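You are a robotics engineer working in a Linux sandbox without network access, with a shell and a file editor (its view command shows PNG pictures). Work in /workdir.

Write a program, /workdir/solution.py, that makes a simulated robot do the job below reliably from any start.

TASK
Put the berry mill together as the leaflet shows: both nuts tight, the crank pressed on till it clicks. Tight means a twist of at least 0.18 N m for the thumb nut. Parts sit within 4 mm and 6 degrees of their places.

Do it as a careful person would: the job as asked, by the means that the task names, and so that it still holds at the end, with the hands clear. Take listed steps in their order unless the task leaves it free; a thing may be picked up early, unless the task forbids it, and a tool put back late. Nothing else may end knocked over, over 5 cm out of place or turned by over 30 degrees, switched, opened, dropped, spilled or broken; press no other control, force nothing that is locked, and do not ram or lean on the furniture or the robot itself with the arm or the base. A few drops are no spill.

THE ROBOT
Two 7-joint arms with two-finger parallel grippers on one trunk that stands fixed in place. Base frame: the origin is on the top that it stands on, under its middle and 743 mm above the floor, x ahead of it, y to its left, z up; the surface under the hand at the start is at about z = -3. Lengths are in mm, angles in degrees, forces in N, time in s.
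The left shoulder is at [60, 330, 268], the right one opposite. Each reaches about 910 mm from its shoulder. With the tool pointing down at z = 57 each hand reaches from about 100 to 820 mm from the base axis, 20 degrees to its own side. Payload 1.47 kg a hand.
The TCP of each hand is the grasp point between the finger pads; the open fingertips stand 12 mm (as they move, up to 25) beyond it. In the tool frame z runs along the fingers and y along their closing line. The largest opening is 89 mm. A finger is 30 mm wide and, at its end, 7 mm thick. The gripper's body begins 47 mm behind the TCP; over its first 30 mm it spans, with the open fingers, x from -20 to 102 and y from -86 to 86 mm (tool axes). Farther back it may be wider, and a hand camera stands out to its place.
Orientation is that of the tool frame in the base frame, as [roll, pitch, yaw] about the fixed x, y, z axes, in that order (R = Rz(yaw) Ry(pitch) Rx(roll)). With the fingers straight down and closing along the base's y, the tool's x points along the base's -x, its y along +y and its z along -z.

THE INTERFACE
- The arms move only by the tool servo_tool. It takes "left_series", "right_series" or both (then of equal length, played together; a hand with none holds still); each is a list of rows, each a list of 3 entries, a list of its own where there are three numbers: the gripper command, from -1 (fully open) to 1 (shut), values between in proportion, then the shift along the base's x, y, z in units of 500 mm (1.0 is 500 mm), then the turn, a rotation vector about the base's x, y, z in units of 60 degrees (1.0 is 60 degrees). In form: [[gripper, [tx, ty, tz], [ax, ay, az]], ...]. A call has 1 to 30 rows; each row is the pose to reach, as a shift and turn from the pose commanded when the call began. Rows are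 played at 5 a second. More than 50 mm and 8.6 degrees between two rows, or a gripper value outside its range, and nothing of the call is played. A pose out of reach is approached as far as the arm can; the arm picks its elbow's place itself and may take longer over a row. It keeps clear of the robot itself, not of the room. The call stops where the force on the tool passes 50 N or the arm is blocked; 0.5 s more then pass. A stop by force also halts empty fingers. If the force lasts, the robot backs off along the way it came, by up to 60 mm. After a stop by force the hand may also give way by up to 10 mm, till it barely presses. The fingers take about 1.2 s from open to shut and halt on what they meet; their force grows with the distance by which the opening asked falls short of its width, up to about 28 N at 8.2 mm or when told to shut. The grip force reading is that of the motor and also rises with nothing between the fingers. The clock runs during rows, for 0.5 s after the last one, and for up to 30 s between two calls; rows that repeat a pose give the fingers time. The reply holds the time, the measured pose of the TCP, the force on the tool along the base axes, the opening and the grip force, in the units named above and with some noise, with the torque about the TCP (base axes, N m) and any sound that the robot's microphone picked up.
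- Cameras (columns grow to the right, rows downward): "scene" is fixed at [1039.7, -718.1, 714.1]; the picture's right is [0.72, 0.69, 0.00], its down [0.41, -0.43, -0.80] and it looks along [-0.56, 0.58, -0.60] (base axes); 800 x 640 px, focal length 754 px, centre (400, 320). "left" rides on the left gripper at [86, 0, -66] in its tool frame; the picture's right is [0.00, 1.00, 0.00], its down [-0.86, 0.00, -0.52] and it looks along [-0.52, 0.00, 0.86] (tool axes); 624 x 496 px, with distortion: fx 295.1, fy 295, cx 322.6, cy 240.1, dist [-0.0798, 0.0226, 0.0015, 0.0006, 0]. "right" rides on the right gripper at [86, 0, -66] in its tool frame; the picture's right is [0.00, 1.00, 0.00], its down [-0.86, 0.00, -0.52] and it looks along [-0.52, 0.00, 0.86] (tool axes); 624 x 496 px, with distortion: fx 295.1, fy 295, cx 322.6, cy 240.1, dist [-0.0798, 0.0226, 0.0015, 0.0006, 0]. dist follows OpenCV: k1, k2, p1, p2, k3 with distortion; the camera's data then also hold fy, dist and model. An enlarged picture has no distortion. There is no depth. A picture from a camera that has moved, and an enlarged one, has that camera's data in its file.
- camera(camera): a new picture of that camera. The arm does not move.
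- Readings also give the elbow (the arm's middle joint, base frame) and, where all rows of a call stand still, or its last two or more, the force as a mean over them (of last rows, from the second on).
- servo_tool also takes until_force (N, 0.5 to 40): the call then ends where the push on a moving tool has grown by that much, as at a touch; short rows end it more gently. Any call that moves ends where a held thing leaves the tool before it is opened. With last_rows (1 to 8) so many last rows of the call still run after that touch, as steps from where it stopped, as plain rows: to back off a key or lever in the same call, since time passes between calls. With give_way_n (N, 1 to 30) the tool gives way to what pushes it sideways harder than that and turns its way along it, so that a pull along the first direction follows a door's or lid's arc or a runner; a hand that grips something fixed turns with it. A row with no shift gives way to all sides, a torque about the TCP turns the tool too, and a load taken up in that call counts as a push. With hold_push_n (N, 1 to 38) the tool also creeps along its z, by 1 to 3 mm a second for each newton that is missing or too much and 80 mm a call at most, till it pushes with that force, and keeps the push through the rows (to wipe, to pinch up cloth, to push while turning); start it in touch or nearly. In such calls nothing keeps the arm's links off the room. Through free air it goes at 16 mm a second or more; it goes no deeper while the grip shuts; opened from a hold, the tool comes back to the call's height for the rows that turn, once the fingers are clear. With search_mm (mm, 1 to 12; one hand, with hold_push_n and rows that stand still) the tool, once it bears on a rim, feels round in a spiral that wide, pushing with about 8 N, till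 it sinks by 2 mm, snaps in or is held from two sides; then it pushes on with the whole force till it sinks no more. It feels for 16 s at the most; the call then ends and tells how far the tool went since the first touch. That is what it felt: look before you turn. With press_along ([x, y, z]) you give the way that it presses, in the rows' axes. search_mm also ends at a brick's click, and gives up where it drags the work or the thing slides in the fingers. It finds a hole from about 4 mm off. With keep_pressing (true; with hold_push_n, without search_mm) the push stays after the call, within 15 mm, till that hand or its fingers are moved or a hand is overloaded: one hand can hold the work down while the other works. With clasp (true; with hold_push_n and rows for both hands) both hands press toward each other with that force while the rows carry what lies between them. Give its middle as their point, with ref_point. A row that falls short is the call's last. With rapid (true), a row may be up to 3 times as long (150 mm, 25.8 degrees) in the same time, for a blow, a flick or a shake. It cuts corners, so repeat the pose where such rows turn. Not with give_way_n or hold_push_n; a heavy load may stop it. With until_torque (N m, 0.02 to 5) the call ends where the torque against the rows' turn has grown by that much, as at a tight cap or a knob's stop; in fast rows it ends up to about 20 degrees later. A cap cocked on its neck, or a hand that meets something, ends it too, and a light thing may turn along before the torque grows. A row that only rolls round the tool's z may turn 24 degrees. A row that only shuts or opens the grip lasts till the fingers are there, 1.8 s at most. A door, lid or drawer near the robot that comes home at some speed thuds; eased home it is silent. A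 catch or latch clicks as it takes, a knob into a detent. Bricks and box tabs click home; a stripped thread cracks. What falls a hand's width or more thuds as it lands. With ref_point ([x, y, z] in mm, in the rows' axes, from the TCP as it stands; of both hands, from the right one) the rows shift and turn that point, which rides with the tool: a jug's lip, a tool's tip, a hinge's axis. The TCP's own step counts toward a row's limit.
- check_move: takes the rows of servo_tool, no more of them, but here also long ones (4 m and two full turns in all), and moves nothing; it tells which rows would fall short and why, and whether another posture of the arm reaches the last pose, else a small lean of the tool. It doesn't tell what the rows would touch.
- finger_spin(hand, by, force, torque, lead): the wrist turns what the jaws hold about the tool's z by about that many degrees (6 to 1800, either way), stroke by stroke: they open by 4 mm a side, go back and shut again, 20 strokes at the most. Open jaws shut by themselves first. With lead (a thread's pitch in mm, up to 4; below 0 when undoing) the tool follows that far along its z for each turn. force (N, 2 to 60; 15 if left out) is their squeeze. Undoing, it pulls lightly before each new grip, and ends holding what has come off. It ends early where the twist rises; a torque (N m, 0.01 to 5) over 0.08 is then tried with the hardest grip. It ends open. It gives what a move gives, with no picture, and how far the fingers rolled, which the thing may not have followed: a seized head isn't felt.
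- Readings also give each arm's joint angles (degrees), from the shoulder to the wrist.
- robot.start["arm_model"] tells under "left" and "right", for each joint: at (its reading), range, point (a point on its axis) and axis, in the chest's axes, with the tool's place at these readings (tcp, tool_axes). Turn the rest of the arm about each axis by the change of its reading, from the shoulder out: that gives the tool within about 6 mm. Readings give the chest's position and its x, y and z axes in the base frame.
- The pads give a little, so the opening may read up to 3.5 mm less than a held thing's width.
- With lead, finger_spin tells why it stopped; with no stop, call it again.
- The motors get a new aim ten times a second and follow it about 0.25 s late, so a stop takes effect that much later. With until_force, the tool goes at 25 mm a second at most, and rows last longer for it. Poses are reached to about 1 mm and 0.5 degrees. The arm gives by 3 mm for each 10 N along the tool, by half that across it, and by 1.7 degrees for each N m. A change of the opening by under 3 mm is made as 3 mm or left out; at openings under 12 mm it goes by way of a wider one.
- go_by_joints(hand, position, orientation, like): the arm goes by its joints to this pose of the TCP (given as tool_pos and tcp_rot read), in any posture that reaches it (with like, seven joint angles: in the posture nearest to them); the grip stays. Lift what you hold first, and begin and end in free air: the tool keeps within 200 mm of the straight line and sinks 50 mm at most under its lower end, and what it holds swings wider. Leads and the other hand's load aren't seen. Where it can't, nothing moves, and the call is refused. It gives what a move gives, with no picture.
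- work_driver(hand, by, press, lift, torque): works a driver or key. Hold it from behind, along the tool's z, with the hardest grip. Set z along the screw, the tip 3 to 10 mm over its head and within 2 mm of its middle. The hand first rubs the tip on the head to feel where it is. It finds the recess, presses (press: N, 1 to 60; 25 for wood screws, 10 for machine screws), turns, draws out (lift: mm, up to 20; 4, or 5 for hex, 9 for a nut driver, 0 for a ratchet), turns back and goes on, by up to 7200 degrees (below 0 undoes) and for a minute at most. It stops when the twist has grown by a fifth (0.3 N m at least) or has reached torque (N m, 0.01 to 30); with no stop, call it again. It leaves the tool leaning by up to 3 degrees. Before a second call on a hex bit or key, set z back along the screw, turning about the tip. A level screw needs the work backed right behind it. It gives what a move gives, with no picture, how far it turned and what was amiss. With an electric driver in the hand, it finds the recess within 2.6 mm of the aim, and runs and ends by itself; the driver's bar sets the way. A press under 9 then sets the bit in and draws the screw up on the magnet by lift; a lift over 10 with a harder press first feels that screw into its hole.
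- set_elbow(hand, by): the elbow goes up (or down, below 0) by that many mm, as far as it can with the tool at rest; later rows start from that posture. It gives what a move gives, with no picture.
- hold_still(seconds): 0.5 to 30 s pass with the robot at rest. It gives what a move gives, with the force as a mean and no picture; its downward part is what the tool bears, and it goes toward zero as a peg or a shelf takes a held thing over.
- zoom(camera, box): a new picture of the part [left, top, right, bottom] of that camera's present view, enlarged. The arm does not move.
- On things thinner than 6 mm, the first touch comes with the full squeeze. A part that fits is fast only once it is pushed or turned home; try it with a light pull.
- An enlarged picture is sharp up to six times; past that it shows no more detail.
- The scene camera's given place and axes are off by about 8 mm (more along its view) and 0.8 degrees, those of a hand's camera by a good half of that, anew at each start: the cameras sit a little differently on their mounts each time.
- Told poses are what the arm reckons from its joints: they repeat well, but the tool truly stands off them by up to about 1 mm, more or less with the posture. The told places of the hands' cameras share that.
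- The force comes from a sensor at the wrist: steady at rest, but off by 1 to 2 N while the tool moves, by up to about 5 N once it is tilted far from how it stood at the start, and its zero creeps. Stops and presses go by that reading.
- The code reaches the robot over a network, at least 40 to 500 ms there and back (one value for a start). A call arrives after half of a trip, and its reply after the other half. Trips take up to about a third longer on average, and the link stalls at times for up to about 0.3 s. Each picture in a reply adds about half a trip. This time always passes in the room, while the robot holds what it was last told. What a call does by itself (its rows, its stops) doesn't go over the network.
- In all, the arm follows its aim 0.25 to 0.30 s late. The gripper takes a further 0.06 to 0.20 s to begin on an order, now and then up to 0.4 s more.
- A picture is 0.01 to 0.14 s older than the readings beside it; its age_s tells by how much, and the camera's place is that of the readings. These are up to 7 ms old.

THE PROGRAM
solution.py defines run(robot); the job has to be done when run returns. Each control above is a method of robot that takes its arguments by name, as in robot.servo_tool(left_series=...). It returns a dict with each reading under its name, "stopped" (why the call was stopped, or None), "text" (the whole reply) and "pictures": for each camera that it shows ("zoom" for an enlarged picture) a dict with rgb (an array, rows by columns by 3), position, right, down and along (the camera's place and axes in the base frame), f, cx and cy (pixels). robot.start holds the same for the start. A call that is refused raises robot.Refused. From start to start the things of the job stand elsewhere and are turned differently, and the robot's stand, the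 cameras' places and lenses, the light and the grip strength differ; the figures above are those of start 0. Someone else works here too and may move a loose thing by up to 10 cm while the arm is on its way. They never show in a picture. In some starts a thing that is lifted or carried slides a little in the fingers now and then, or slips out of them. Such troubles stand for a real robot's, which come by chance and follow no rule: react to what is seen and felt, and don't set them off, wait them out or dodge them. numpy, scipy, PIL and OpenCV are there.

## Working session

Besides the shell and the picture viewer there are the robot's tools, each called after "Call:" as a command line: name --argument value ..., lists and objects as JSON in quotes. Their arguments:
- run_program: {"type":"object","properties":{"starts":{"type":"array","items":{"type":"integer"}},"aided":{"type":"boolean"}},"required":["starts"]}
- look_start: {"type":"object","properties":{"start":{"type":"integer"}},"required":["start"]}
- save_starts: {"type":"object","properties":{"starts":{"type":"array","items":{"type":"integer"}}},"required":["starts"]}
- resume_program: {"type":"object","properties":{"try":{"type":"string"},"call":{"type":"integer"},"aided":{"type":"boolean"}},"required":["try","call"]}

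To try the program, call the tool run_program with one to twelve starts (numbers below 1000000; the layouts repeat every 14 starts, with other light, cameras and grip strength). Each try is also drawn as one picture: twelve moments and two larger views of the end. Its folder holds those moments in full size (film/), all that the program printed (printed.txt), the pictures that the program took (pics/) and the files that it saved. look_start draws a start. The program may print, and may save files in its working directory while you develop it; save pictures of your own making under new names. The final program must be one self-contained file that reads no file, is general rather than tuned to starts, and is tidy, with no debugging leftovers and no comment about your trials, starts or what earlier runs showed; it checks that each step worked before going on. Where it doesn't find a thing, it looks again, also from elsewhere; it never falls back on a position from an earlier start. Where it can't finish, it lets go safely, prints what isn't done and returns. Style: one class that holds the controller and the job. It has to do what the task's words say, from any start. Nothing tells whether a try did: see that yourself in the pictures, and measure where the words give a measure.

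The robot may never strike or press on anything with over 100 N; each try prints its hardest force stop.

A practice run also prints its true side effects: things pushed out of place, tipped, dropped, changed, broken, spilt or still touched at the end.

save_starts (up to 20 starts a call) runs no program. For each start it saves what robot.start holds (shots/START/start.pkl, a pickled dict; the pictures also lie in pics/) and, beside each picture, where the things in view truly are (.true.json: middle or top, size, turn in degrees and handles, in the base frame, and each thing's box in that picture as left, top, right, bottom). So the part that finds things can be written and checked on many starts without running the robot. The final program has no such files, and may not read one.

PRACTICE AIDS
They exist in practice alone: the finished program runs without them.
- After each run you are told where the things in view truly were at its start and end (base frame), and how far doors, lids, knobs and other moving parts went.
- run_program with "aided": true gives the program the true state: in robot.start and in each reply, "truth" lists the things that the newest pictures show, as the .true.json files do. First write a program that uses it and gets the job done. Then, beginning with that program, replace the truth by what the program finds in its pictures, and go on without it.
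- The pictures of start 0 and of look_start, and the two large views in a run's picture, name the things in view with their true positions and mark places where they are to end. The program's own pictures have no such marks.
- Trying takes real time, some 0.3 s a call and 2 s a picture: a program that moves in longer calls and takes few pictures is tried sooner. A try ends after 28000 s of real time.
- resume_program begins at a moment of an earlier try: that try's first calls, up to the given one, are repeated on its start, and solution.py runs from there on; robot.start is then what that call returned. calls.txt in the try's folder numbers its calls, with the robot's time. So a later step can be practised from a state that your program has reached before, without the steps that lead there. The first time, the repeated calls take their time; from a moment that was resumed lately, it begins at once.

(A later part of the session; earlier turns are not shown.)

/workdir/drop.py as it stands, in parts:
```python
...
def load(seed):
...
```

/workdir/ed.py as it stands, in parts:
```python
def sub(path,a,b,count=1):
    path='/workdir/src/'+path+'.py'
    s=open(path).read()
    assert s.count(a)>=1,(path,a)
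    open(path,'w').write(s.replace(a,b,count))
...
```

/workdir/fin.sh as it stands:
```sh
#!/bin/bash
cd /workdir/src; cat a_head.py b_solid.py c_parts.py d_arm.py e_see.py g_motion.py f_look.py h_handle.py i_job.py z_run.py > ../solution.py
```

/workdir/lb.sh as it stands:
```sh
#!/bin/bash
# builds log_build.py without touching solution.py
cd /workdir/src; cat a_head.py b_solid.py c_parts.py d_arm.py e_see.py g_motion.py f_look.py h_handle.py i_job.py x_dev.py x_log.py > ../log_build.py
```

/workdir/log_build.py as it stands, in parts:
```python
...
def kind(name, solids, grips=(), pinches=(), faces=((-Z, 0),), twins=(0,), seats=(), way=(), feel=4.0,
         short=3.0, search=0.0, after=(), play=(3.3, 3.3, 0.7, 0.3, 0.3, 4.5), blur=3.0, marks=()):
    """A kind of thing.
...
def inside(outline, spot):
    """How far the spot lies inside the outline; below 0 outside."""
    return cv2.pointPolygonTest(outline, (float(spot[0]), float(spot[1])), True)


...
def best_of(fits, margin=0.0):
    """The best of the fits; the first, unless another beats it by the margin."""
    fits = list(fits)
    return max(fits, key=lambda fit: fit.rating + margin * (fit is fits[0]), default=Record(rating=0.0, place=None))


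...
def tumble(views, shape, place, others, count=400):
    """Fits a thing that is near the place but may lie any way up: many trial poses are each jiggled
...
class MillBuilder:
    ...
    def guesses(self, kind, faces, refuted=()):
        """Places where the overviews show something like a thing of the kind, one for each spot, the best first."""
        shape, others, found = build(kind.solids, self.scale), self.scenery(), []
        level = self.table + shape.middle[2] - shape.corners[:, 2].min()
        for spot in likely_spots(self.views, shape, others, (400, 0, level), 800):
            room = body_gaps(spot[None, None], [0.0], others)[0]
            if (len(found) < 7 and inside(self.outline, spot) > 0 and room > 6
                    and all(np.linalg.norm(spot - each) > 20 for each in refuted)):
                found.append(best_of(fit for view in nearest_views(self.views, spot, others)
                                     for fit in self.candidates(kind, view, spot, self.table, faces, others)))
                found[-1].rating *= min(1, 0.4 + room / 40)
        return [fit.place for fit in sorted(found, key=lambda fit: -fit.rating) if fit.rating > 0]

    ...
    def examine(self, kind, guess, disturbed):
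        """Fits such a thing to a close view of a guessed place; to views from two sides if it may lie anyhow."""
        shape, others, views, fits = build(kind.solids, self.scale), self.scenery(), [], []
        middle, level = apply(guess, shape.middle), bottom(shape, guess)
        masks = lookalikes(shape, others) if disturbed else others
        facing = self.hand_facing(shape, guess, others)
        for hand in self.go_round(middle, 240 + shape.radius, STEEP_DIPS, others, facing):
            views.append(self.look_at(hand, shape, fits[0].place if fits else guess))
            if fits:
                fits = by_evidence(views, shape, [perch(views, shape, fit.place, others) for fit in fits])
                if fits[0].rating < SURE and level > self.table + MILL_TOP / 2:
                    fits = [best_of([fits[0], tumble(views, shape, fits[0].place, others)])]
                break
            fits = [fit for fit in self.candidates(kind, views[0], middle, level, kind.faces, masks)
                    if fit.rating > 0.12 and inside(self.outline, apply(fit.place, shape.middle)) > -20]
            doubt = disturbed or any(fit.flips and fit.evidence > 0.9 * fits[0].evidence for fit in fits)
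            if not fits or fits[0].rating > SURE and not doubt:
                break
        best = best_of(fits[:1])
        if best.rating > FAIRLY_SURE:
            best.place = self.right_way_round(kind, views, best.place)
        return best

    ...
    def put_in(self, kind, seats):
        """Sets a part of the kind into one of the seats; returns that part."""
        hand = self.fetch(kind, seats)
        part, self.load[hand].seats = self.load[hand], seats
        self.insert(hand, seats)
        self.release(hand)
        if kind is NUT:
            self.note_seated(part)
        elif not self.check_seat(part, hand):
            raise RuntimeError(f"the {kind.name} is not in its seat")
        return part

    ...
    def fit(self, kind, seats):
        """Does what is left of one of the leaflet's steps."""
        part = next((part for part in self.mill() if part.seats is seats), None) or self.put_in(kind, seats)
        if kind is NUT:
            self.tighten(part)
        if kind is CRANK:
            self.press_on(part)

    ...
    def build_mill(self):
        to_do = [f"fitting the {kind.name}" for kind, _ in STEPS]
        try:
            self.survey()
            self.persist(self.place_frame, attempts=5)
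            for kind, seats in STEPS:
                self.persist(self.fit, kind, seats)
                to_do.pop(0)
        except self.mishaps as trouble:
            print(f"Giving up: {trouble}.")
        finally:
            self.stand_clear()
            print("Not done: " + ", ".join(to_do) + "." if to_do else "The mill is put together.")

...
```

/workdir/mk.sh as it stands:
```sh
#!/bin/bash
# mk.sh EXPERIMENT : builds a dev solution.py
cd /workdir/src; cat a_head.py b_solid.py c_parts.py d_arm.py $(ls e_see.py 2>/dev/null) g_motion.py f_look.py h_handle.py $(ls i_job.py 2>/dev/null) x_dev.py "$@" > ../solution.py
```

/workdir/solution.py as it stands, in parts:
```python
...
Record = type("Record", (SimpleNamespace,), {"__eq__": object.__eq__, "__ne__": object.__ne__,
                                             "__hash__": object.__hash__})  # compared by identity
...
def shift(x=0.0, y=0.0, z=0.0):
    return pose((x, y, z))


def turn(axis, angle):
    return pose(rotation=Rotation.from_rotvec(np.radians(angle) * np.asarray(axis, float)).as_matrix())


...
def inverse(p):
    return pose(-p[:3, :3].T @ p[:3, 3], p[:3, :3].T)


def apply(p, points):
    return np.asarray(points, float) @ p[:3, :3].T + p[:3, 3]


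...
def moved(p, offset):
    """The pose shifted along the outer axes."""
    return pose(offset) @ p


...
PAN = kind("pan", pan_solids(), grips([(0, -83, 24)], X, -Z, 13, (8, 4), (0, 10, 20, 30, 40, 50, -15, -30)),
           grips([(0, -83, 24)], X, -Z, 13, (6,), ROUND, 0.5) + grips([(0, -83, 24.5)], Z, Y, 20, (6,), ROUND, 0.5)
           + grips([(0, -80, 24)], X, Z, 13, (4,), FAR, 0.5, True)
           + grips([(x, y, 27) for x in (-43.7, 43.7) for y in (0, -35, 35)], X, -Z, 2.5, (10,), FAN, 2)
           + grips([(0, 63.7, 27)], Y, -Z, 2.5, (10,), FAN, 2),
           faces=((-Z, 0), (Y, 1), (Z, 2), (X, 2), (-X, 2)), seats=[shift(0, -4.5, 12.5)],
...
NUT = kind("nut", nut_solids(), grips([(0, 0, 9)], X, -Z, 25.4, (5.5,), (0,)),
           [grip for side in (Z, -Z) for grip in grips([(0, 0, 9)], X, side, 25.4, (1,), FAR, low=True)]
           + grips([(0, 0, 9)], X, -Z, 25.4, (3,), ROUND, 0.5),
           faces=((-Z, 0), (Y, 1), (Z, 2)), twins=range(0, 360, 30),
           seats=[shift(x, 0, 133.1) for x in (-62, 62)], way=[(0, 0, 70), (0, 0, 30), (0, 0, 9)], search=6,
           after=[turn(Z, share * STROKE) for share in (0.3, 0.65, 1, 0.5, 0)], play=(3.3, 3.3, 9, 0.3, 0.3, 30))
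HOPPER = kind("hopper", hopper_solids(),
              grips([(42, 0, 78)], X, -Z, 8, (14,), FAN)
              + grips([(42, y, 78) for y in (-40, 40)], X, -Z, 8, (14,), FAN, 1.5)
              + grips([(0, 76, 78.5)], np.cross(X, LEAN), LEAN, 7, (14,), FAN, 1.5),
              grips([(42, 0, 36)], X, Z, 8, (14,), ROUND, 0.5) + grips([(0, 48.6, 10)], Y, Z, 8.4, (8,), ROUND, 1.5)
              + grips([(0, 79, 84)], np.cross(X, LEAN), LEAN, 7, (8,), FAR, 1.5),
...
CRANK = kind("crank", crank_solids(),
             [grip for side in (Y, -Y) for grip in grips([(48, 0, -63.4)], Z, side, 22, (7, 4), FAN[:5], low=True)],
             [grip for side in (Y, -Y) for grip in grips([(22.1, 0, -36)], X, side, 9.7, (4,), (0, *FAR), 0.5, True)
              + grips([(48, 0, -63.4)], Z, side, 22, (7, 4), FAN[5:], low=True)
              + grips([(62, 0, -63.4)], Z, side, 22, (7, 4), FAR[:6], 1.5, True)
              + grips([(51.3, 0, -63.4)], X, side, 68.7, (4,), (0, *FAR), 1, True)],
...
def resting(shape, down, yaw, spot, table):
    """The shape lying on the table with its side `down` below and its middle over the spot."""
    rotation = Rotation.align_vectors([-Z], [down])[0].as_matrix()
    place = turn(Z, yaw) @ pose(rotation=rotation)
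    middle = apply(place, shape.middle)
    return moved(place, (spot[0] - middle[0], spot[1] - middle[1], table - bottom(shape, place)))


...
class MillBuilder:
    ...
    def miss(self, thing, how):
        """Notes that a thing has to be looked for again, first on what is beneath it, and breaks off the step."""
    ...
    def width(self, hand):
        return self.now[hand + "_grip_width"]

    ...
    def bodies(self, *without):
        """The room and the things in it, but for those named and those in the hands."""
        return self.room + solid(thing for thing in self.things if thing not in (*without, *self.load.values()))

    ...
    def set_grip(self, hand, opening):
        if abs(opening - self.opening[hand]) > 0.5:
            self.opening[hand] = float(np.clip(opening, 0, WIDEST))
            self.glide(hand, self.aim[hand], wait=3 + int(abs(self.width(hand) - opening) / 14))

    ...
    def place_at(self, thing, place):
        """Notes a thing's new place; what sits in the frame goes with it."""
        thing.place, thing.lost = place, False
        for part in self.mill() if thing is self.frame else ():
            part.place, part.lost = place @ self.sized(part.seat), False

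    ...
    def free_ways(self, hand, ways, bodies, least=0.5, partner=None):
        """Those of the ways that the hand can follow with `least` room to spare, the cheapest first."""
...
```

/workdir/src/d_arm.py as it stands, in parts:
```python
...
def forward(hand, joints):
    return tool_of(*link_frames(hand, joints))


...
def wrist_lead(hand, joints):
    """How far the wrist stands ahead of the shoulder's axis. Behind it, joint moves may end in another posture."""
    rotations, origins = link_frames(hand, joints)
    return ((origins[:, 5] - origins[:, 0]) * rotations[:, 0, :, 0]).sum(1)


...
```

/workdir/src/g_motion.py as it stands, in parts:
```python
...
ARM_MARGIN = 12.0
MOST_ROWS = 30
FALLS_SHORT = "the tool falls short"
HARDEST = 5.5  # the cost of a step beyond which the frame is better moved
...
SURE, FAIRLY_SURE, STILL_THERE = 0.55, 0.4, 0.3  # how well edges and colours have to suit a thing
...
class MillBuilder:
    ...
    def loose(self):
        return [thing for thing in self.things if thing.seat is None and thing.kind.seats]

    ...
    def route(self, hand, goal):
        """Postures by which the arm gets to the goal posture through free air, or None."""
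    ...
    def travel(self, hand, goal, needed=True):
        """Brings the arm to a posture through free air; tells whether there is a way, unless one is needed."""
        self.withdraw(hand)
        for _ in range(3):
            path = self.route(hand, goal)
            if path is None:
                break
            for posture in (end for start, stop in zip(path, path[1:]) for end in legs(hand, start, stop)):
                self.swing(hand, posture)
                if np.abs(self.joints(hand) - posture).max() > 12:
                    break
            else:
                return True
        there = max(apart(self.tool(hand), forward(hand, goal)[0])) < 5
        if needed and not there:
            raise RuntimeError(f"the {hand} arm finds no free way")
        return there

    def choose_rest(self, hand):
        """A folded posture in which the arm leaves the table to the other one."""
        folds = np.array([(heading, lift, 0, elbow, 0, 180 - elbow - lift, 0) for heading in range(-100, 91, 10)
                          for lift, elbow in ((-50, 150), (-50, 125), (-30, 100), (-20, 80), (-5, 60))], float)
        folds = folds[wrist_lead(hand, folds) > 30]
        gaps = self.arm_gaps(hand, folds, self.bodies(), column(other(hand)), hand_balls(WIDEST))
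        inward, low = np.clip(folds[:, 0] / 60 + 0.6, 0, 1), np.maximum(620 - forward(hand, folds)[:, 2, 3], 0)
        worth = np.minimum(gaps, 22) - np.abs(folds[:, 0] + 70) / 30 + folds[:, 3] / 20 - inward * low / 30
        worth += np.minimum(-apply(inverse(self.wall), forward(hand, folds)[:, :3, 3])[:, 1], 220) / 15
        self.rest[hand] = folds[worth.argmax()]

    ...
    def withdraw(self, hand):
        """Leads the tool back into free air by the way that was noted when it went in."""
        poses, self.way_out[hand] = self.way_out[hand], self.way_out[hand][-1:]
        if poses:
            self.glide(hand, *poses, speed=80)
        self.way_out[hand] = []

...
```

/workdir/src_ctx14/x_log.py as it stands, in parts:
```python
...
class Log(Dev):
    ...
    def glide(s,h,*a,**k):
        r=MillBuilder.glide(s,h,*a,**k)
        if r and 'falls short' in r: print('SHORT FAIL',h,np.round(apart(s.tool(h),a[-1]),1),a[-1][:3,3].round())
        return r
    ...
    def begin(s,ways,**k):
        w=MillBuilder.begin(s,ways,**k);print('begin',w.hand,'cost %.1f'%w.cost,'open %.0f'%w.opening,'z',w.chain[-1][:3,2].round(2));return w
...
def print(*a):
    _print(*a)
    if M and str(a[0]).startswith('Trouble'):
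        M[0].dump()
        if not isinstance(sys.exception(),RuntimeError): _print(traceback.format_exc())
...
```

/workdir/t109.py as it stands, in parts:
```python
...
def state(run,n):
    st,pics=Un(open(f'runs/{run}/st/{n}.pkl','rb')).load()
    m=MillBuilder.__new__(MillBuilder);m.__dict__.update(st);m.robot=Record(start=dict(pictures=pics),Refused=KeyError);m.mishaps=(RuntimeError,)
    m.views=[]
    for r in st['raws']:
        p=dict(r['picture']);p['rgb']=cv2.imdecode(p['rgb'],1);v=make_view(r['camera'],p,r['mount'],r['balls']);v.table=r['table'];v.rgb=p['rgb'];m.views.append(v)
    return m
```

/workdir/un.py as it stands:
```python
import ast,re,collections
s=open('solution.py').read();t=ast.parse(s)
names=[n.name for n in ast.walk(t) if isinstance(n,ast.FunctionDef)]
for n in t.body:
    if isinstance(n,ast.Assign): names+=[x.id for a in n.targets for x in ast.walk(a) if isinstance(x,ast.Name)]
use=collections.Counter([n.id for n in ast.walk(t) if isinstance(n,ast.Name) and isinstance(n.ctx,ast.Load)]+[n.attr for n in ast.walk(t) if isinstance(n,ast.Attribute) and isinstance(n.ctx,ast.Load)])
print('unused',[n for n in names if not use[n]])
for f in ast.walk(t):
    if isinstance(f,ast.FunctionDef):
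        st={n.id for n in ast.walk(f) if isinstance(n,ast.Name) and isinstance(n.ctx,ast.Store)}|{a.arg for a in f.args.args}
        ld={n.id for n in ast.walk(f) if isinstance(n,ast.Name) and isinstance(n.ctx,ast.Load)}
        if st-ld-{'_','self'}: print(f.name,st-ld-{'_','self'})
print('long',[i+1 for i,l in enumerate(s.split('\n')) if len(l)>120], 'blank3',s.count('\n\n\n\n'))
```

```bash
cd /workdir && python - <<'E'
from ed import *
sub('g_motion','''        folds = folds[wrist_lead(hand, folds) > 30]
''','')
sub('i_job','''        part, self.load[hand].seats = self.load[hand], seats
''','''        part = self.load[hand]
        for thing in self.loose():
            thing.seats = seats if thing is part else None
''')
sub('i_job','''            self.withdraw(hand)
        raise RuntimeError(f"the {kind.name} does not go into its seat")''','''            self.withdraw(hand)
        self.frame.lost = True
        raise RuntimeError(f"the {kind.name} does not go into its seat")''')
sub('i_job','''        except self.mishaps as trouble:
            print(f"Giving up''','''        except Exception as trouble:
            print(f"Giving up''')
sub('f_look','''                    fits = [best_of([fits[0], tumble(views, shape, fits[0].place, others)])]
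''','''                    fits = [fit for fit in [tumble(views, shape, fits[0].place, others)] if fit.rating > SURE] or fits
''')
sub('f_look','''            if (len(found) < 7 and inside(self.outline, spot) > 0 and room > 6
''','''            if (len(found) < 7 and inside(self.outline, spot) > 0 and room > 6 and spot[0] > REARMOST
''')
sub('g_motion','''MOST_ROWS = 30
''','''REARMOST = -80.0  # farther back, the pole is in the arms' way
MOST_ROWS = 30
''')
E
cat src/x_log.py | cut -c1-260 | sed -n 85,125p; cat dall.sh
```

```text
    def persist(s,step,*a,**k):
        s.tstep=s.now['time_s']
        if step.__name__ not in('find_part','look_around'): s.stamp(step.__name__,a[0].name if a else '');s.dump()
        return MillBuilder.persist(s,step,*a,**k)
    def calibrate(s,*a):
        MillBuilder.calibrate(s,*a);print('calib table %.1f scale %.3f'%(s.table,s.scale),s.err(FRAME,s.frame.place),[(t['foot_top_z'][0],t['size'][0]/200) for t in s.lastraw['truth'] or [] if t['name']=='mill frame'])
    def begin(s,ways,**k):
        w=MillBuilder.begin(s,ways,**k);print('begin',w.hand,'cost %.1f'%w.cost,'open %.0f'%w.opening,'z',w.chain[-1][:3,2].round(2));return w
    def choose_site(s):
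        r=MillBuilder.choose_site(s);print(f'SITE {s.frame.place[:2,3].round()},{bearing(s.frame.place[:3,0]):.0f}->'+(f'{r[:2,3].round()},{bearing(r[:3,0]):.0f}' if r is not None else 'none'));return r
    def lay(s,w): print('LAY',s.load[w.hand].kind.name,w.path.goal[:3,3].round(),w.path.goal[2,:3].round(1));MillBuilder.lay(s,w)
KINDS={k.name:k for k in [*NAMES.values(),FULL_CRADLE]}
class Pk(pickle.Pickler):
    def persistent_id(s,o):
        if o is Record: return ('R',)
        if type(o) is list:
            for i,(k,se) in enumerate(STEPS):
                if o is se: return ('s',i)
        if type(o) is Record:
            for k in KINDS.values():
                if o is k: return ('k',k.name)
                if o in k.pinches: return ('g',k.name,k.pinches.index(o))
class Un(pickle.Unpickler):
    def persistent_load(s,p): return Record if p[0]=='R' else STEPS[p[1]][1] if p[0]=='s' else KINDS[p[1]] if p[0]=='k' else KINDS[p[1]].pinches[p[2]]
SC={}
_refine,_agreement=refine,agreement
def refine(*a,**k):
    r=_refine(*a,**k);SC.setdefault('sup',[]).append(r[1]);return r
def agreement(*a,**k):
    r=_agreement(*a,**k);SC.setdefault('agr',[]).append(r);return r
_print=print;M=[]
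def print(*a):
    _print(*a)
    if M and str(a[0]).startswith('Trouble'):
        M[0].dump()
        if not isinstance(sys.exception(),RuntimeError): _print(traceback.format_exc())
def run(robot):
    m=Log(robot);m.t0=time.time();M.append(m)
    try: m.build_mill()
    except Exception: print(traceback.format_exc());builtins.print('CRASH')
    m.stamp('end')
cd /workdir; ./mk.sh x0.py; export OMP_NUM_THREADS=1 OPENBLAS_NUM_THREADS=1
timeout 560 python dry.py 14 1 2 3 4 5 6 > o1.txt 2>&1 & timeout 560 python dry.py 7 8 9 10 11 12 13 > o2.txt 2>&1; wait; cat o1.txt o2.txt | uniq | cut -c1-420
```

```bash
cd /workdir; grep -n "REARMOST\|wrist_lead\|except Exception\|self.frame.lost = True\|tumble" src/[a-i]_*.py | cut -c1-150; cp final_v5.py solution.py
```

```text
src/d_arm.py:94:def wrist_lead(hand, joints):
src/e_see.py:422:def tumble(views, shape, place, others, count=400):
src/f_look.py:244:            if (len(found) < 7 and inside(self.outline, spot) > 0 and room > 6 and spot[0] > REARMOST
src/f_look.py:270:                    fits = [fit for fit in [tumble(views, shape, fits[0].place, others)] if fit.rating > SURE] or fits
src/g_motion.py:6:REARMOST = -80.0  # farther back, the pole is in the arms' way
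src/g_motion.py:158:                gaps = np.minimum(self.arm_gaps(hand, joints, bodies, partner), wrist_lead(hand, joints) - ARM_MARGIN)
src/g_motion.py:211:        ahead = min(30, wrist_lead(hand, ends).min() - 8)
src/g_motion.py:218:                    & (tools[:, 2, 2] <= upright) & (lowest(tools, gear) > floor) & (wrist_lead(hand, joints) > ahead))
src/i_job.py:163:        self.frame.lost = True
src/i_job.py:312:        except Exception as trouble:
```

```bash
cd /workdir && export OMP_NUM_THREADS=1 OPENBLAS_NUM_THREADS=1; ./lb.sh; cat t109.py; ls runs/064_start3138 | grep -v '^rec' | head -30 | tr '\n' ' '
```

```text
exec(open('ck.py').read().split("if __name")[0])
print=builtins.print
def state(run,n):
    st,pics=Un(open(f'runs/{run}/st/{n}.pkl','rb')).load()
    m=MillBuilder.__new__(MillBuilder);m.__dict__.update(st);m.robot=Record(start=dict(pictures=pics),Refused=KeyError);m.mishaps=(RuntimeError,)
    m.views=[]
    for r in st['raws']:
        p=dict(r['picture']);p['rgb']=cv2.imdecode(p['rgb'],1);v=make_view(r['camera'],p,r['mount'],r['balls']);v.table=r['table'];v.rgb=p['rgb'];m.views.append(v)
    return m
calls.txt chk dev.txt film film.png pics printed.txt solution.py st 
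```

```bash
cd /workdir && bash dall.sh | cut -c1-160; cp final_v5.py solution.py
```

```text
== 14 (0) pan:r1.1 (3) shor:r0.5 (4) long:l1.4 (5) cap:l0.5 (6) cap:r0.8 (7) nut:r0.3 (7) nut:l0.5 (8) nut:l7.8 (10) LAY[220  90] (10) nut:r0.6 (11) nut:r0.2 (1
   calls 203 robot time 395 cpu 14
== 1 (0) SITE [244. 314.],-94->[344. 164.],-74 (18) cap:r0.0 (23) LAY[445 -90] (23) nut:r0.1 (29) LAY[445 225] (29) fram:l0.4 (30) pan:l2.0 (36) LAY[181 -56] (3
   calls 239 robot time 458 cpu 48
== 2 (0) pan:r1.4 (2) shor:r0.7 (3) long:l1.0 (3) cap:r0.8 (4) cap:r1.1 (5) nut:r0.3 (6) nut:r0.2 (7) nut:r0.2 (7) nut:r0.1 (8) hopp:r0.1 (9) cran:r2.0 (10) The
   calls 182 robot time 354 cpu 11
== 3 (0) SITE [427.  68.],50->[427.  18.],30 (20) fram:l0.0 (21) pan:r1.9 (23) shor:l0.7 (25) long:l0.6 (26) cap:l0.4 (27) cap:l1.1 (29) nut:l0.3 (29) nut:l0.2 
   calls 203 robot time 389 cpu 35
== 4 (0) pan:r0.7 (3) shor:r0.3 (4) long:l1.7 (5) cap:l0.3 (7) cap:l0.5 (8) nut:l0.3 (9) nut:l0.2 (10) nut:r1.3 (12) nut:r0.2 (12) hopp:r0.1 (14) cran:r2.0 (14)
   calls 191 robot time 371 cpu 16
== 5 (0) SITE [481.  83.],-165->[581.  33.],-165 (26) fram:l0.0 (26) pan:r0.8 (31) LAY[ 681 -186] (31) pan:l0.9 (31) shor:l0.3 (34) long:l0.5 (34) cap:l0.4 (36)
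   calls 215 robot time 426 cpu 42
== 6 (0) SITE [319. 249.],177->[319.  99.],157 (22) cran:r0.2 (24) LAY[349 -38] (24) fram:r0.0 (25) pan:l2.4 (27) shor:l0.5 (28) long:l0.8 (28) cap:l0.6 (30) ca
   calls 209 robot time 411 cpu 46
== 7 (0) SITE [404.  14.],46->[354. 114.],46 (15) pan:r0.6 (17) LAY[ 297 -315] (17) cap:r0.1 (24) LAY[265 225] (24) fram:l0.0 (26) pan:r2.6 (29) shor:l0.6 (30) 
   calls 244 robot time 477 cpu 44
== 8 (0) pan:r1.0 (2) shor:r0.3 (3) long:r0.8 (3) cap:r0.5 (4) cap:r0.5 (5) nut:r0.3 (6) nut:r0.1 (6) nut:r1.3 (6) nut:r0.1 (7) hopp:r2.1 (7) cran:r2.4 (9) LAY[
   calls 192 robot time 369 cpu 10
== 9 (0) SITE [157. -66.],-108->[ 307. -116.],-128 (33) pan:l0.6 (36) LAY[569 141] (36) nut:l0.1 (41) LAY[ 445 -135] (41) fram:l0.0 (42) pan:l1.6 (45) shor:l0.6
   calls 219 robot time 422 cpu 56
== 10 (0) SITE [149.  70.],106->[299.  20.],86 (23) fram:r0.1 (24) hopp:r0.0 (30) LAY[ 625 -270] (30) pan:r3.1 (30) shor:r1.9 (31) long:l3.9 (32) LAY[431 405] (
   calls 222 robot time 441 cpu 41
== 11 (0) pan:r1.9 (2) shor:r0.4 (4) long:r0.8 (5) cap:r0.4 (6) cap:r0.9 (7) nut:r0.3 (8) nut:r0.2 (9) nut:l0.6 (10) nut:l0.2 (10) hopp:r1.1 (11) cran:r3.0 (13)
   calls 198 robot time 390 cpu 14
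== 12 (0) SITE [ 355. -199.],-85->[ 455. -199.],-85 (24) fram:r0.0 (25) pan:r0.8 (30) LAY[ 265 -417] (30) pan:l5.0 (30) shor:l0.2 (32) long:l1.2 (33) cap:l0.4 (
   calls 212 robot time 409 cpu 43
== 13 (0) pan:r0.8 (2) shor:r0.3 (4) long:r0.6 (5) cap:r0.4 (6) cap:r1.8 (7) nut:r0.3 (7) nut:r0.2 (8) nut:r0.2 (8) nut:r0.1 (9) hopp:r4.6 (10) cran:r1.8 (11) L
   calls 195 robot time 388 cpu 13
```

```bash
cd /workdir && export OMP_NUM_THREADS=1 OPENBLAS_NUM_THREADS=1; cat o1.txt o2.txt | grep -c "put together"; cat o1.txt o2.txt | grep -c "Trouble\|Not done"; ls runs/064_start3138/st | sort -n | tr '\n' ' '; cat > t119.py <<'E'
exec(open('t109.py').read())
import glob,time
np.set_printoptions(suppress=True,precision=0,linewidth=150)
ns=sorted(int(f.split('/')[-1][:-4]) for f in glob.glob('runs/064_start3138/st/*.pkl'))
m=state('064_start3138',[n for n in ns if n>510][0])
for q in ([50,36,157,107,-61,105,58.],[-10,-91,44,98,62,128,-42.],[102,-21,34,143,10,58,-52.]):
    q=np.array(q);T=forward('left',q)[0]
    m.now['left_joint angles']=q.tolist();m.now['left_tool_pos']=T[:3,3].tolist();m.now['left_tcp_rot']=Rotation.from_matrix(T[:3,:3]).as_euler('xyz',degrees=True).tolist()
    for k in range(3):
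        t=time.time();p=m.route('left',m.rest['left'])
        print(None if p is None else [(x.astype(int).tolist(),forward('left',x)[0][:3,3].astype(int).tolist()) for x in p[1:-1]],'%.1f'%(time.time()-t))
E
python t119.py
```

```text
14
0
21.pkl 76.pkl 94.pkl 189.pkl 212.pkl 254.pkl 280.pkl 318.pkl 366.pkl 384.pkl 459.pkl 487.pkl 518.pkl 523.pkl 528.pkl 533.pkl 538.pkl 543.pkl 548.pkl 553.pkl 558.pkl 563.pkl 568.pkl 573.pkl 578.pkl [([31, 94, 167, 128, -19, 115, 63], [-18, 229, 433]), ([48, 96, 167, 75, -47, 148, 5], [118, -22, 430])] 5.0
[([57, 23, 167, 44, -64, 152, 1], [-77, 181, 687]), ([37, 35, 167, 34, -70, 153, 95], [86, 66, 667]), ([-9, 17, 144, 30, -51, 92, 155], [163, -6, 892])] 4.3
[([73, 25, 79, 118, -41, 127, 56], [-67, 71, 253]), ([89, 0, 65, 142, -48, 133, -21], [14, 118, 331]), ([85, -39, 71, 121, -55, 116, -43], [-125, 146, 512]), ([29, -68, 26, 136, -21, 139, -24], [63, 356, 408])] 5.0
[([30, -90, 41, 99, 48, 120, -111], [-254, 108, 376]), ([3, -92, -2, 108, 34, 122, -32], [-41, 207, 541])] 3.2
[([33, -108, 55, 111, 46, 147, -41], [-208, 218, 207]), ([15, -99, 19, 113, 38, 104, -61], [-88, 98, 513])] 3.2
[([48, -97, 53, 103, 56, 151, -12], [-282, 327, 234]), ([8, -86, 14, 126, 11, 120, -46], [67, 235, 428])] 3.5
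[([102, -61, 56, 161, -9, 86, -26], [8, 162, 236])] 1.3
[([85, -35, 53, 118, 10, 86, -27], [-234, 129, 322]), ([72, -53, 34, 135, 2, 106, -29], [4, 162, 325])] 1.1
[([103, -43, 21, 136, 11, 87, -62], [-117, 132, 310]), ([78, -58, 33, 130, 0, 103, -45], [-18, 154, 375])] 1.2
```

```bash
cd /workdir && cat > src/x_top2.py <<'E'

class Log(Log):
    def press_on(s,c): pass
    def fit(s,kind,seats):
        if kind in (HOPPER,CRANK): return
        super().fit(kind,seats)
    def insert(s,h,seats):
        t=s.load[h];s.dropped=getattr(s,'dropped',[])
        if t.kind is PAN and 'pan' not in s.dropped:
            s.dropped.append('pan');print('CHAOS frame belief');s.place_at(s.frame,s.frame.place@shift(9,0,0)@turn(Z,2.5))
        key='nut%d'%(seats[0][0,3]>0)
        if key not in s.dropped and t.kind is NUT:
            s.dropped.append(key);rng=np.random.default_rng(int(abs(s.aim[h][0,3])*10))
            spot=apply(s.frame.place,np.r_[rng.uniform(-28,28,2),0]);ways=[]
            for yaw in range(0,360,15):
                p=resting(t.shape,-Z,yaw,spot,s.table+160)@inverse(t.hold)
                ways.append(Record(chain=np.array([moved(p,40*Z),p]),opening=s.width(h)+10,cost=rng.uniform(0,1)))
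            ways=s.free_ways(h,ways,s.bodies())
            if ways:
                w=s.begin(ways);s.glide(h,w.chain[1],until_force=5)
                print('CHAOS',t.kind.name);s.load[h]=None;s.set_grip(h,min(s.width(h)+14,89));s.glide(h,w.chain[0]);t.place=moved(t.place,np.r_[rng.uniform(-30,30,2),0]);s.miss(t,'was dropped')
        return super().insert(h,seats)
E
./mk.sh x_log.py x_top2.py; python -c "import ast;ast.parse(open('solution.py').read())"
```

```text
(no output)
```

Call:
run_program --starts '[3138,3140,3144,3147]' --aided true

```text
start 3138: the program ran to its end; ended at 1303 s after 605 calls; force stops 0; side effects: none; picture: runs/065_start3138/film.png
truly, at the start (base frame, mm): mill frame middle [482.0, -92.0, 63.0], turned 94.0 degrees; juice pan middle [342.0, 125.0, 10.0], turned -15.0 degrees; long-shafted roller middle [755.0, 61.0, 19.0], turned 53.0 degrees; short-shafted roller middle [723.0, -5.0, 19.0], turned 53.0 degrees; bearing cap middle [668.0, -223.0, 6.0], turned 8.0 degrees; bearing cap middle [749.0, -131.0, 6.0], turned 136.0 degrees; wooden hopper middle [136.0, 7.0, 37.0], turned 175.0 degrees; thumb nut middle [650.0, -309.0, 1.0], turned 115.0 degrees; thumb nut middle [676.0, -134.0, 1.0], turned 77.0 degrees; crank middle [270.0, -92.0, 4.0], turned 169.0 degrees; roller cradle middle [746.0, 25.0, 3.0], turned 143.0 degrees; leaflet middle [535.0, -443.0, 118.0], turned 175.0 degrees
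truly, at the end (base frame, mm): mill frame middle [482.0, -92.0, 63.0], turned 95.0 degrees; juice pan middle [499.0, -91.0, 25.0], turned 95.0 degrees; long-shafted roller middle [502.0, -75.0, 92.0], turned -175.0 degrees; short-shafted roller middle [461.0, -93.0, 92.0], turned -175.0 degrees; bearing cap middle [487.0, -153.0, 112.0], turned -86.0 degrees; bearing cap middle [477.0, -30.0, 112.0], turned 95.0 degrees; wooden hopper middle [136.0, 7.0, 37.0], turned 175.0 degrees; thumb nut middle [487.0, -153.0, 134.0], turned -65.0 degrees; thumb nut middle [476.0, -30.0, 134.0], turned -78.0 degrees; crank middle [270.0, -92.0, 4.0], turned 169.0 degrees

start 3140: the program ran to its end; ended at 1295 s after 646 calls; force stops 0; side effects: none; picture: runs/065_start3140/film.png
truly, at the start (base frame, mm): mill frame middle [390.0, -177.0, 69.0], turned 30.0 degrees; juice pan middle [418.0, -416.0, 16.0], turned -27.0 degrees; long-shafted roller middle [140.0, -88.0, 25.0], turned -114.0 degrees; short-shafted roller middle [155.0, -17.0, 25.0], turned -114.0 degrees; bearing cap middle [317.0, 168.0, 13.0], turned -113.0 degrees; bearing cap middle [271.0, -2.0, 13.0], turned 38.0 degrees; wooden hopper middle [565.0, -656.0, 43.0], turned -133.0 degrees; thumb nut middle [292.0, 54.0, 7.0], turned -59.0 degrees; thumb nut middle [218.0, 144.0, 7.0], turned -16.0 degrees; crank middle [511.0, -287.0, 10.0], turned -54.0 degrees; leaflet middle [648.0, -6.0, 129.0], turned -45.0 degrees; roller cradle middle [140.0, -51.0, 9.0], turned -24.0 degrees
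truly, at the end (base frame, mm): mill frame middle [390.0, -176.0, 69.0], turned 31.0 degrees; juice pan middle [400.0, -191.0, 31.0], turned 30.0 degrees; long-shafted roller middle [413.0, -187.0, 97.0], turned -59.0 degrees; short-shafted roller middle [380.0, -158.0, 97.0], turned 121.0 degrees; bearing cap middle [442.0, -146.0, 117.0], turned -152.0 degrees; bearing cap middle [338.0, -207.0, 117.0], turned 30.0 degrees; wooden hopper middle [565.0, -656.0, 43.0], turned -133.0 degrees; thumb nut middle [443.0, -146.0, 138.0], turned 16.0 degrees; thumb nut middle [338.0, -207.0, 138.0], turned 37.0 degrees; crank middle [511.0, -287.0, 10.0], turned -54.0 degrees

start 3144: the program ran to its end; ended at 1079 s after 583 calls; force stops 0; side effects: none; picture: runs/065_start3144/film.png
truly, at the start (base frame, mm): mill frame middle [491.0, -247.0, 66.0], turned 8.0 degrees; juice pan middle [603.0, -43.0, 15.0], turned 129.0 degrees; long-shafted roller middle [277.0, -122.0, 24.0], turned -84.0 degrees; short-shafted roller middle [255.0, -56.0, 24.0], turned -84.0 degrees; bearing cap middle [412.0, -42.0, 12.0], turned -56.0 degrees; bearing cap middle [189.0, 75.0, 12.0], turned 18.0 degrees; wooden hopper middle [912.0, -210.0, 41.0], turned -112.0 degrees; thumb nut middle [329.0, -276.0, 6.0], turned -137.0 degrees; thumb nut middle [540.0, 95.0, 6.0], turned 21.0 degrees; crank middle [851.0, -69.0, 9.0], turned -6.0 degrees; leaflet middle [613.0, 232.0, 127.0], turned -7.0 degrees; roller cradle middle [259.0, -91.0, 8.0], turned 6.0 degrees
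truly, at the end (base frame, mm): mill frame middle [491.0, -246.0, 66.0], turned 8.0 degrees; juice pan middle [492.0, -263.0, 29.0], turned 9.0 degrees; long-shafted roller middle [508.0, -263.0, 93.0], turned -81.0 degrees; short-shafted roller middle [488.0, -226.0, 93.0], turned -82.0 degrees; bearing cap middle [433.0, -254.0, 113.0], turned -171.0 degrees; bearing cap middle [548.0, -237.0, 113.0], turned 8.0 degrees; wooden hopper middle [912.0, -210.0, 41.0], turned -112.0 degrees; thumb nut middle [433.0, -255.0, 133.0], turned -7.0 degrees; thumb nut middle [465.0, -252.0, 112.0], turned -147.0 degrees; crank middle [851.0, -69.0, 9.0], turned -6.0 degrees

start 3147: the program ran to its end; ended at 1409 s after 691 calls; force stops 0; side effects: none; picture: runs/065_start3147/film.png
truly, at the start (base frame, mm): mill frame middle [522.0, -68.0, 65.0], turned 170.0 degrees; juice pan middle [556.0, -291.0, 16.0], turned 22.0 degrees; long-shafted roller middle [220.0, -71.0, 25.0], turned -101.0 degrees; short-shafted roller middle [219.0, -3.0, 25.0], turned -101.0 degrees; bearing cap middle [129.0, 129.0, 12.0], turned 151.0 degrees; bearing cap middle [260.0, 133.0, 12.0], turned 110.0 degrees; wooden hopper middle [845.0, -253.0, 41.0], turned 143.0 degrees; thumb nut middle [506.0, 92.0, 7.0], turned -141.0 degrees; thumb nut middle [310.0, -235.0, 7.0], turned -121.0 degrees; crank middle [730.0, -113.0, 10.0], turned 17.0 degrees; leaflet middle [536.0, 246.0, 130.0], turned -21.0 degrees; roller cradle middle [213.0, -38.0, 9.0], turned -11.0 degrees
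truly, at the end (base frame, mm): mill frame middle [521.0, -70.0, 65.0], turned 171.0 degrees; juice pan middle [524.0, -54.0, 30.0], turned 171.0 degrees; long-shafted roller middle [510.0, -49.0, 92.0], turned -99.0 degrees; short-shafted roller middle [519.0, -90.0, 92.0], turned 81.0 degrees; bearing cap middle [464.0, -61.0, 111.0], turned 171.0 degrees; bearing cap middle [578.0, -79.0, 111.0], turned 171.0 degrees; wooden hopper middle [845.0, -253.0, 41.0], turned 143.0 degrees; thumb nut middle [464.0, -61.0, 131.0], turned -44.0 degrees; thumb nut middle [577.0, -79.0, 131.0], turned -104.0 degrees; crank middle [730.0, -113.0, 10.0], turned 17.0 degrees
```

```bash
cd /workdir && cp final_v5.py solution.py; for s in 3138 3140 3144 3147; do echo "== $s"; grep -E "^(CHAOS|Trouble|Giving|Not done|examine|Traceback|.*Error)" runs/065_start$s/dev.txt | sed -E 's/ yaw [-0-9.]+//' | cut -c1-100 | awk '/^examine/{n++; if(n>3) next} !/^examine/{n=0} {print}' | head -24; done
```

```text
== 3138
CHAOS frame belief
Trouble: the pan does not go into its seat.
examine #28 frame 0.80 at [481.5 -91.6  62.1] up [ 0. -0.  1.] bottom -0.3
CHAOS nut
Trouble: the nut was dropped.
examine #99 nut 0.61 err [-0.5 -0.8 -0.6] tilt 74 up [-0.28 -0.92  0.27] bottom 104.3
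Trouble: the nut is not between the fingers as it should be.
examine #119 nut 0.10 err [-304.6  464.9 -106.9] tilt 100 up [ 0. -1.  0.] bottom -0.2
examine #121 nut 0.61 err [-1.1 -0.  -2.3] tilt 100 up [ 0.97 -0.15 -0.2 ] bottom 103.4
CHAOS nut
Trouble: the nut was dropped.
examine #143 nut 0.30 err [-394.   407.5 -106.4] tilt 66 up [-0. -1. -0.] bottom -0.7
examine #146 nut 0.75 err [-0.4 -0.7 -1.7] tilt 66 up [-0.23 -0.88  0.41] bottom 103.3
== 3140
Trouble: the open fingers do not get round the pan.
examine #13 pan 0.81 err [-0.1  0.6 -0.9] tilt 0 up [ 0. -0.  1.] bottom -1.0
CHAOS frame belief
Trouble: the pan does not go into its seat.
examine #33 frame 0.90 at [ 389.7 -176.4   68. ] up [-0.  0.  1.] bottom -0.3
Trouble: the nut has slipped out of the fingers.
examine #89 nut 0.32 err [-1.4  2.3  3.6] tilt 0 up [ 0. -1. -0.] bottom -0.4
examine #91 nut 0.84 err [ 0.4  1.2 -0.1] tilt 0 up [0. 0. 1.] bottom 0.6
CHAOS nut
Trouble: the nut was dropped.
examine #101 nut 0.14 err [-86.7 152.5  -0.7] tilt 0 up [ 0. -0.  1.] bottom -0.0
examine #104 nut 0.76 err [0.8 1.3 0.2] tilt 47 up [-0.05 -0.73  0.68] bottom 101.5
Trouble: the nut is not between the fingers as it should be.
examine #124 nut 0.77 err [-1.1  0.7 -2.6] tilt 79 up [-0.33 -0.92  0.19] bottom 100.8
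Trouble: the hands could not get at the nut or its seat.
examine #126 nut 0.65 err [-1.   3.4  1.1] tilt 79 up [-0.01 -0.98  0.18] bottom 104.5
Trouble: the hands could not get at the nut or its seat.
examine #128 nut 0.11 err [-212.8  525.1 -103.9] tilt 79 up [ 0. -1.  0.] bottom 0.1
examine #130 nut 0.59 err [-2.1  4.  -1.9] tilt 79 up [-0.86  0.33  0.4 ] bottom 101.4
Trouble: the open fingers do not get round the nut.
examine #135 nut 0.76 err [-1.9  0.4 -2.2] tilt 79 up [-0.95  0.23  0.19] bottom 101.2
CHAOS nut
Trouble: the nut was dropped.
examine #151 nut 0.44 err [-2.6 -0.9 -5. ] tilt 90 up [-0. -0. -1.] bottom -0.3
== 3144
CHAOS frame belief
Trouble: the pan does not go into its seat.
examine #28 frame 0.84 at [ 491.9 -245.4   64.7] up [-0.  0.  1.] bottom -0.0
Trouble: the pan has slipped out of the fingers.
examine #46 pan 0.84 err [ 0.5  1.2 -2.4] tilt 0 up [-0. -0.  1.] bottom 12.2
CHAOS nut
Trouble: the nut was dropped.
examine #108 nut 0.15 err [-191.4  -63.5    3.7] tilt 0 up [ 0. -1.  0.] bottom 0.4
examine #110 nut 0.82 err [-0.3  0.3 -0.2] tilt 39 up [-0.62 -0.1   0.78] bottom 103.3
Trouble: the hands could not get at the nut or its seat.
examine #126 nut 0.14 err [-296.8  -59.4 -124. ] tilt 0 up [ 0. -1.  0.] bottom -0.3
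examine #128 nut 0.71 err [ 1.  -0.4  1.1] tilt 38 up [-0.63  0.05  0.78] bottom 104.6
Trouble: the hands could not get at the nut or its seat.
examine #130 nut 0.15 err [-296.7  -60.5 -124.1] tilt 0 up [ 0. -1.  0.] bottom -0.4
examine #132 nut 0.57 err [0.9 0.4 0.2] tilt 38 up [ 0.07 -0.55  0.83] bottom 104.0
Trouble: the hands could not get at the nut or its seat.
examine #134 nut 0.14 err [-296.5  -61.1 -123.9] tilt 0 up [-0. -1. -0.] bottom -0.2
examine #136 nut 0.82 err [ 0.7  0.3 -0.6] tilt 38 up [-0.57  0.26  0.78] bottom 102.9
Trouble: the hands could not get at the nut or its seat.
examine #138 nut 0.14 err [-296.7  -60.8 -123.8] tilt 0 up [ 0. -1.  0.] bottom -0.1
examine #140 nut 0.86 err [ 0.8  0.5 -0.7] tilt 38 up [-0.57  0.26  0.78] bottom 102.9
Trouble: the hands could not get at the nut or its seat.
examine #142 nut 0.13 err [-303.8  -63.3 -128.2] tilt 0 up [-0.  0. -1.] bottom 0.1
examine #144 nut 0.81 err [ 0.5  0.7 -0.9] tilt 38 up [0.63 0.03 0.78] bottom 102.6
== 3147
CHAOS frame belief
Trouble: the pan does not go into its seat.
Trouble: the pan has slipped out of the fingers.
examine #27 frame 0.83 at [521.2 -70.6  63.9] up [-0.  0.  1.] bottom -0.5
examine #29 pan 0.82 err [ 0.5 -0.1 -2.2] tilt 0 up [-0.  0.  1.] bottom -1.1
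Trouble: the long roller has slipped out of the fingers.
examine #56 long roller 0.57 err [-0.5 -2.  -0.7] tilt 90 up [ 0. -0.  1.] bottom 0.4
Trouble: the cap is not where it was.
examine #80 cap 0.89 err [ 0.5  0.5 -1. ] tilt 0 up [-0.  0.  1.] bottom 0.0
CHAOS nut
Trouble: the nut was dropped.
examine #110 nut 0.38 err [-177.1  -36.    -0.3] tilt 0 up [ 0.03 -1.   -0.03] bottom -3.6
examine #112 nut 0.42 err [ 14.2   6.7 -58.1] tilt 90 up [-0.23  0.36  0.9 ] bottom 42.4
examine #114 nut 0.59 err [-0.4 -0.2 -3.1] tilt 90 up [0.93 0.37 0.01] bottom 95.8
Trouble: the nut is not where it was.
examine #134 nut 0.19 err [-370.8 -261.8  -98.9] tilt 90 up [-0. -1. -0.] bottom 0.0
examine #136 nut 0.59 err [ 0.4  0.1 -1.7] tilt 90 up [ 0.03 -1.    0.02] bottom 97.2
Trouble: the nut is not where it was.
examine #141 nut 0.16 err [-370.3 -261.3  -98.6] tilt 90 up [-0. -1. -0.] bottom 0.3
examine #143 nut 0.56 err [-2.8  0.7 -2.5] tilt 90 up [-0.03 -1.   -0.01] bottom 96.4
Trouble: the nut is not between the fingers as it should be.
examine #149 nut 0.31 err [-377.7 -159.9 -105.2] tilt 99 up [-0.02 -0.45  0.89] bottom -3.8
examine #151 nut 0.67 err [-1.6  2.7 -2.2] tilt 99 up [-0.   -0.99  0.15] bottom 97.2
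CHAOS nut
```

```bash
cd /workdir && ./fin.sh && python un.py; awk 'length>120' solution.py | wc -l; wc -l solution.py; python -c "import ast;ast.parse(open('solution.py').read())"; cp solution.py final_v6.py; rm -rf src_ctx15; cp -r src src_ctx15; grep -n "truth\|open(\|pickle\|import " solution.py | head
```

```text
unused ['run', '__init__']
long [] blank3 0
0
2449 solution.py
8:import contextlib
9:import itertools
10:from types import SimpleNamespace
12:import cv2
13:import numpy as np
14:from scipy import ndimage, optimize
15:from scipy.sparse import csgraph
16:from scipy.spatial.transform import Rotation
2098:    def pulls_into_the_open(self, thing):
2115:        ways, pulls = [], self.pulls_into_the_open(thing)[:4]
```

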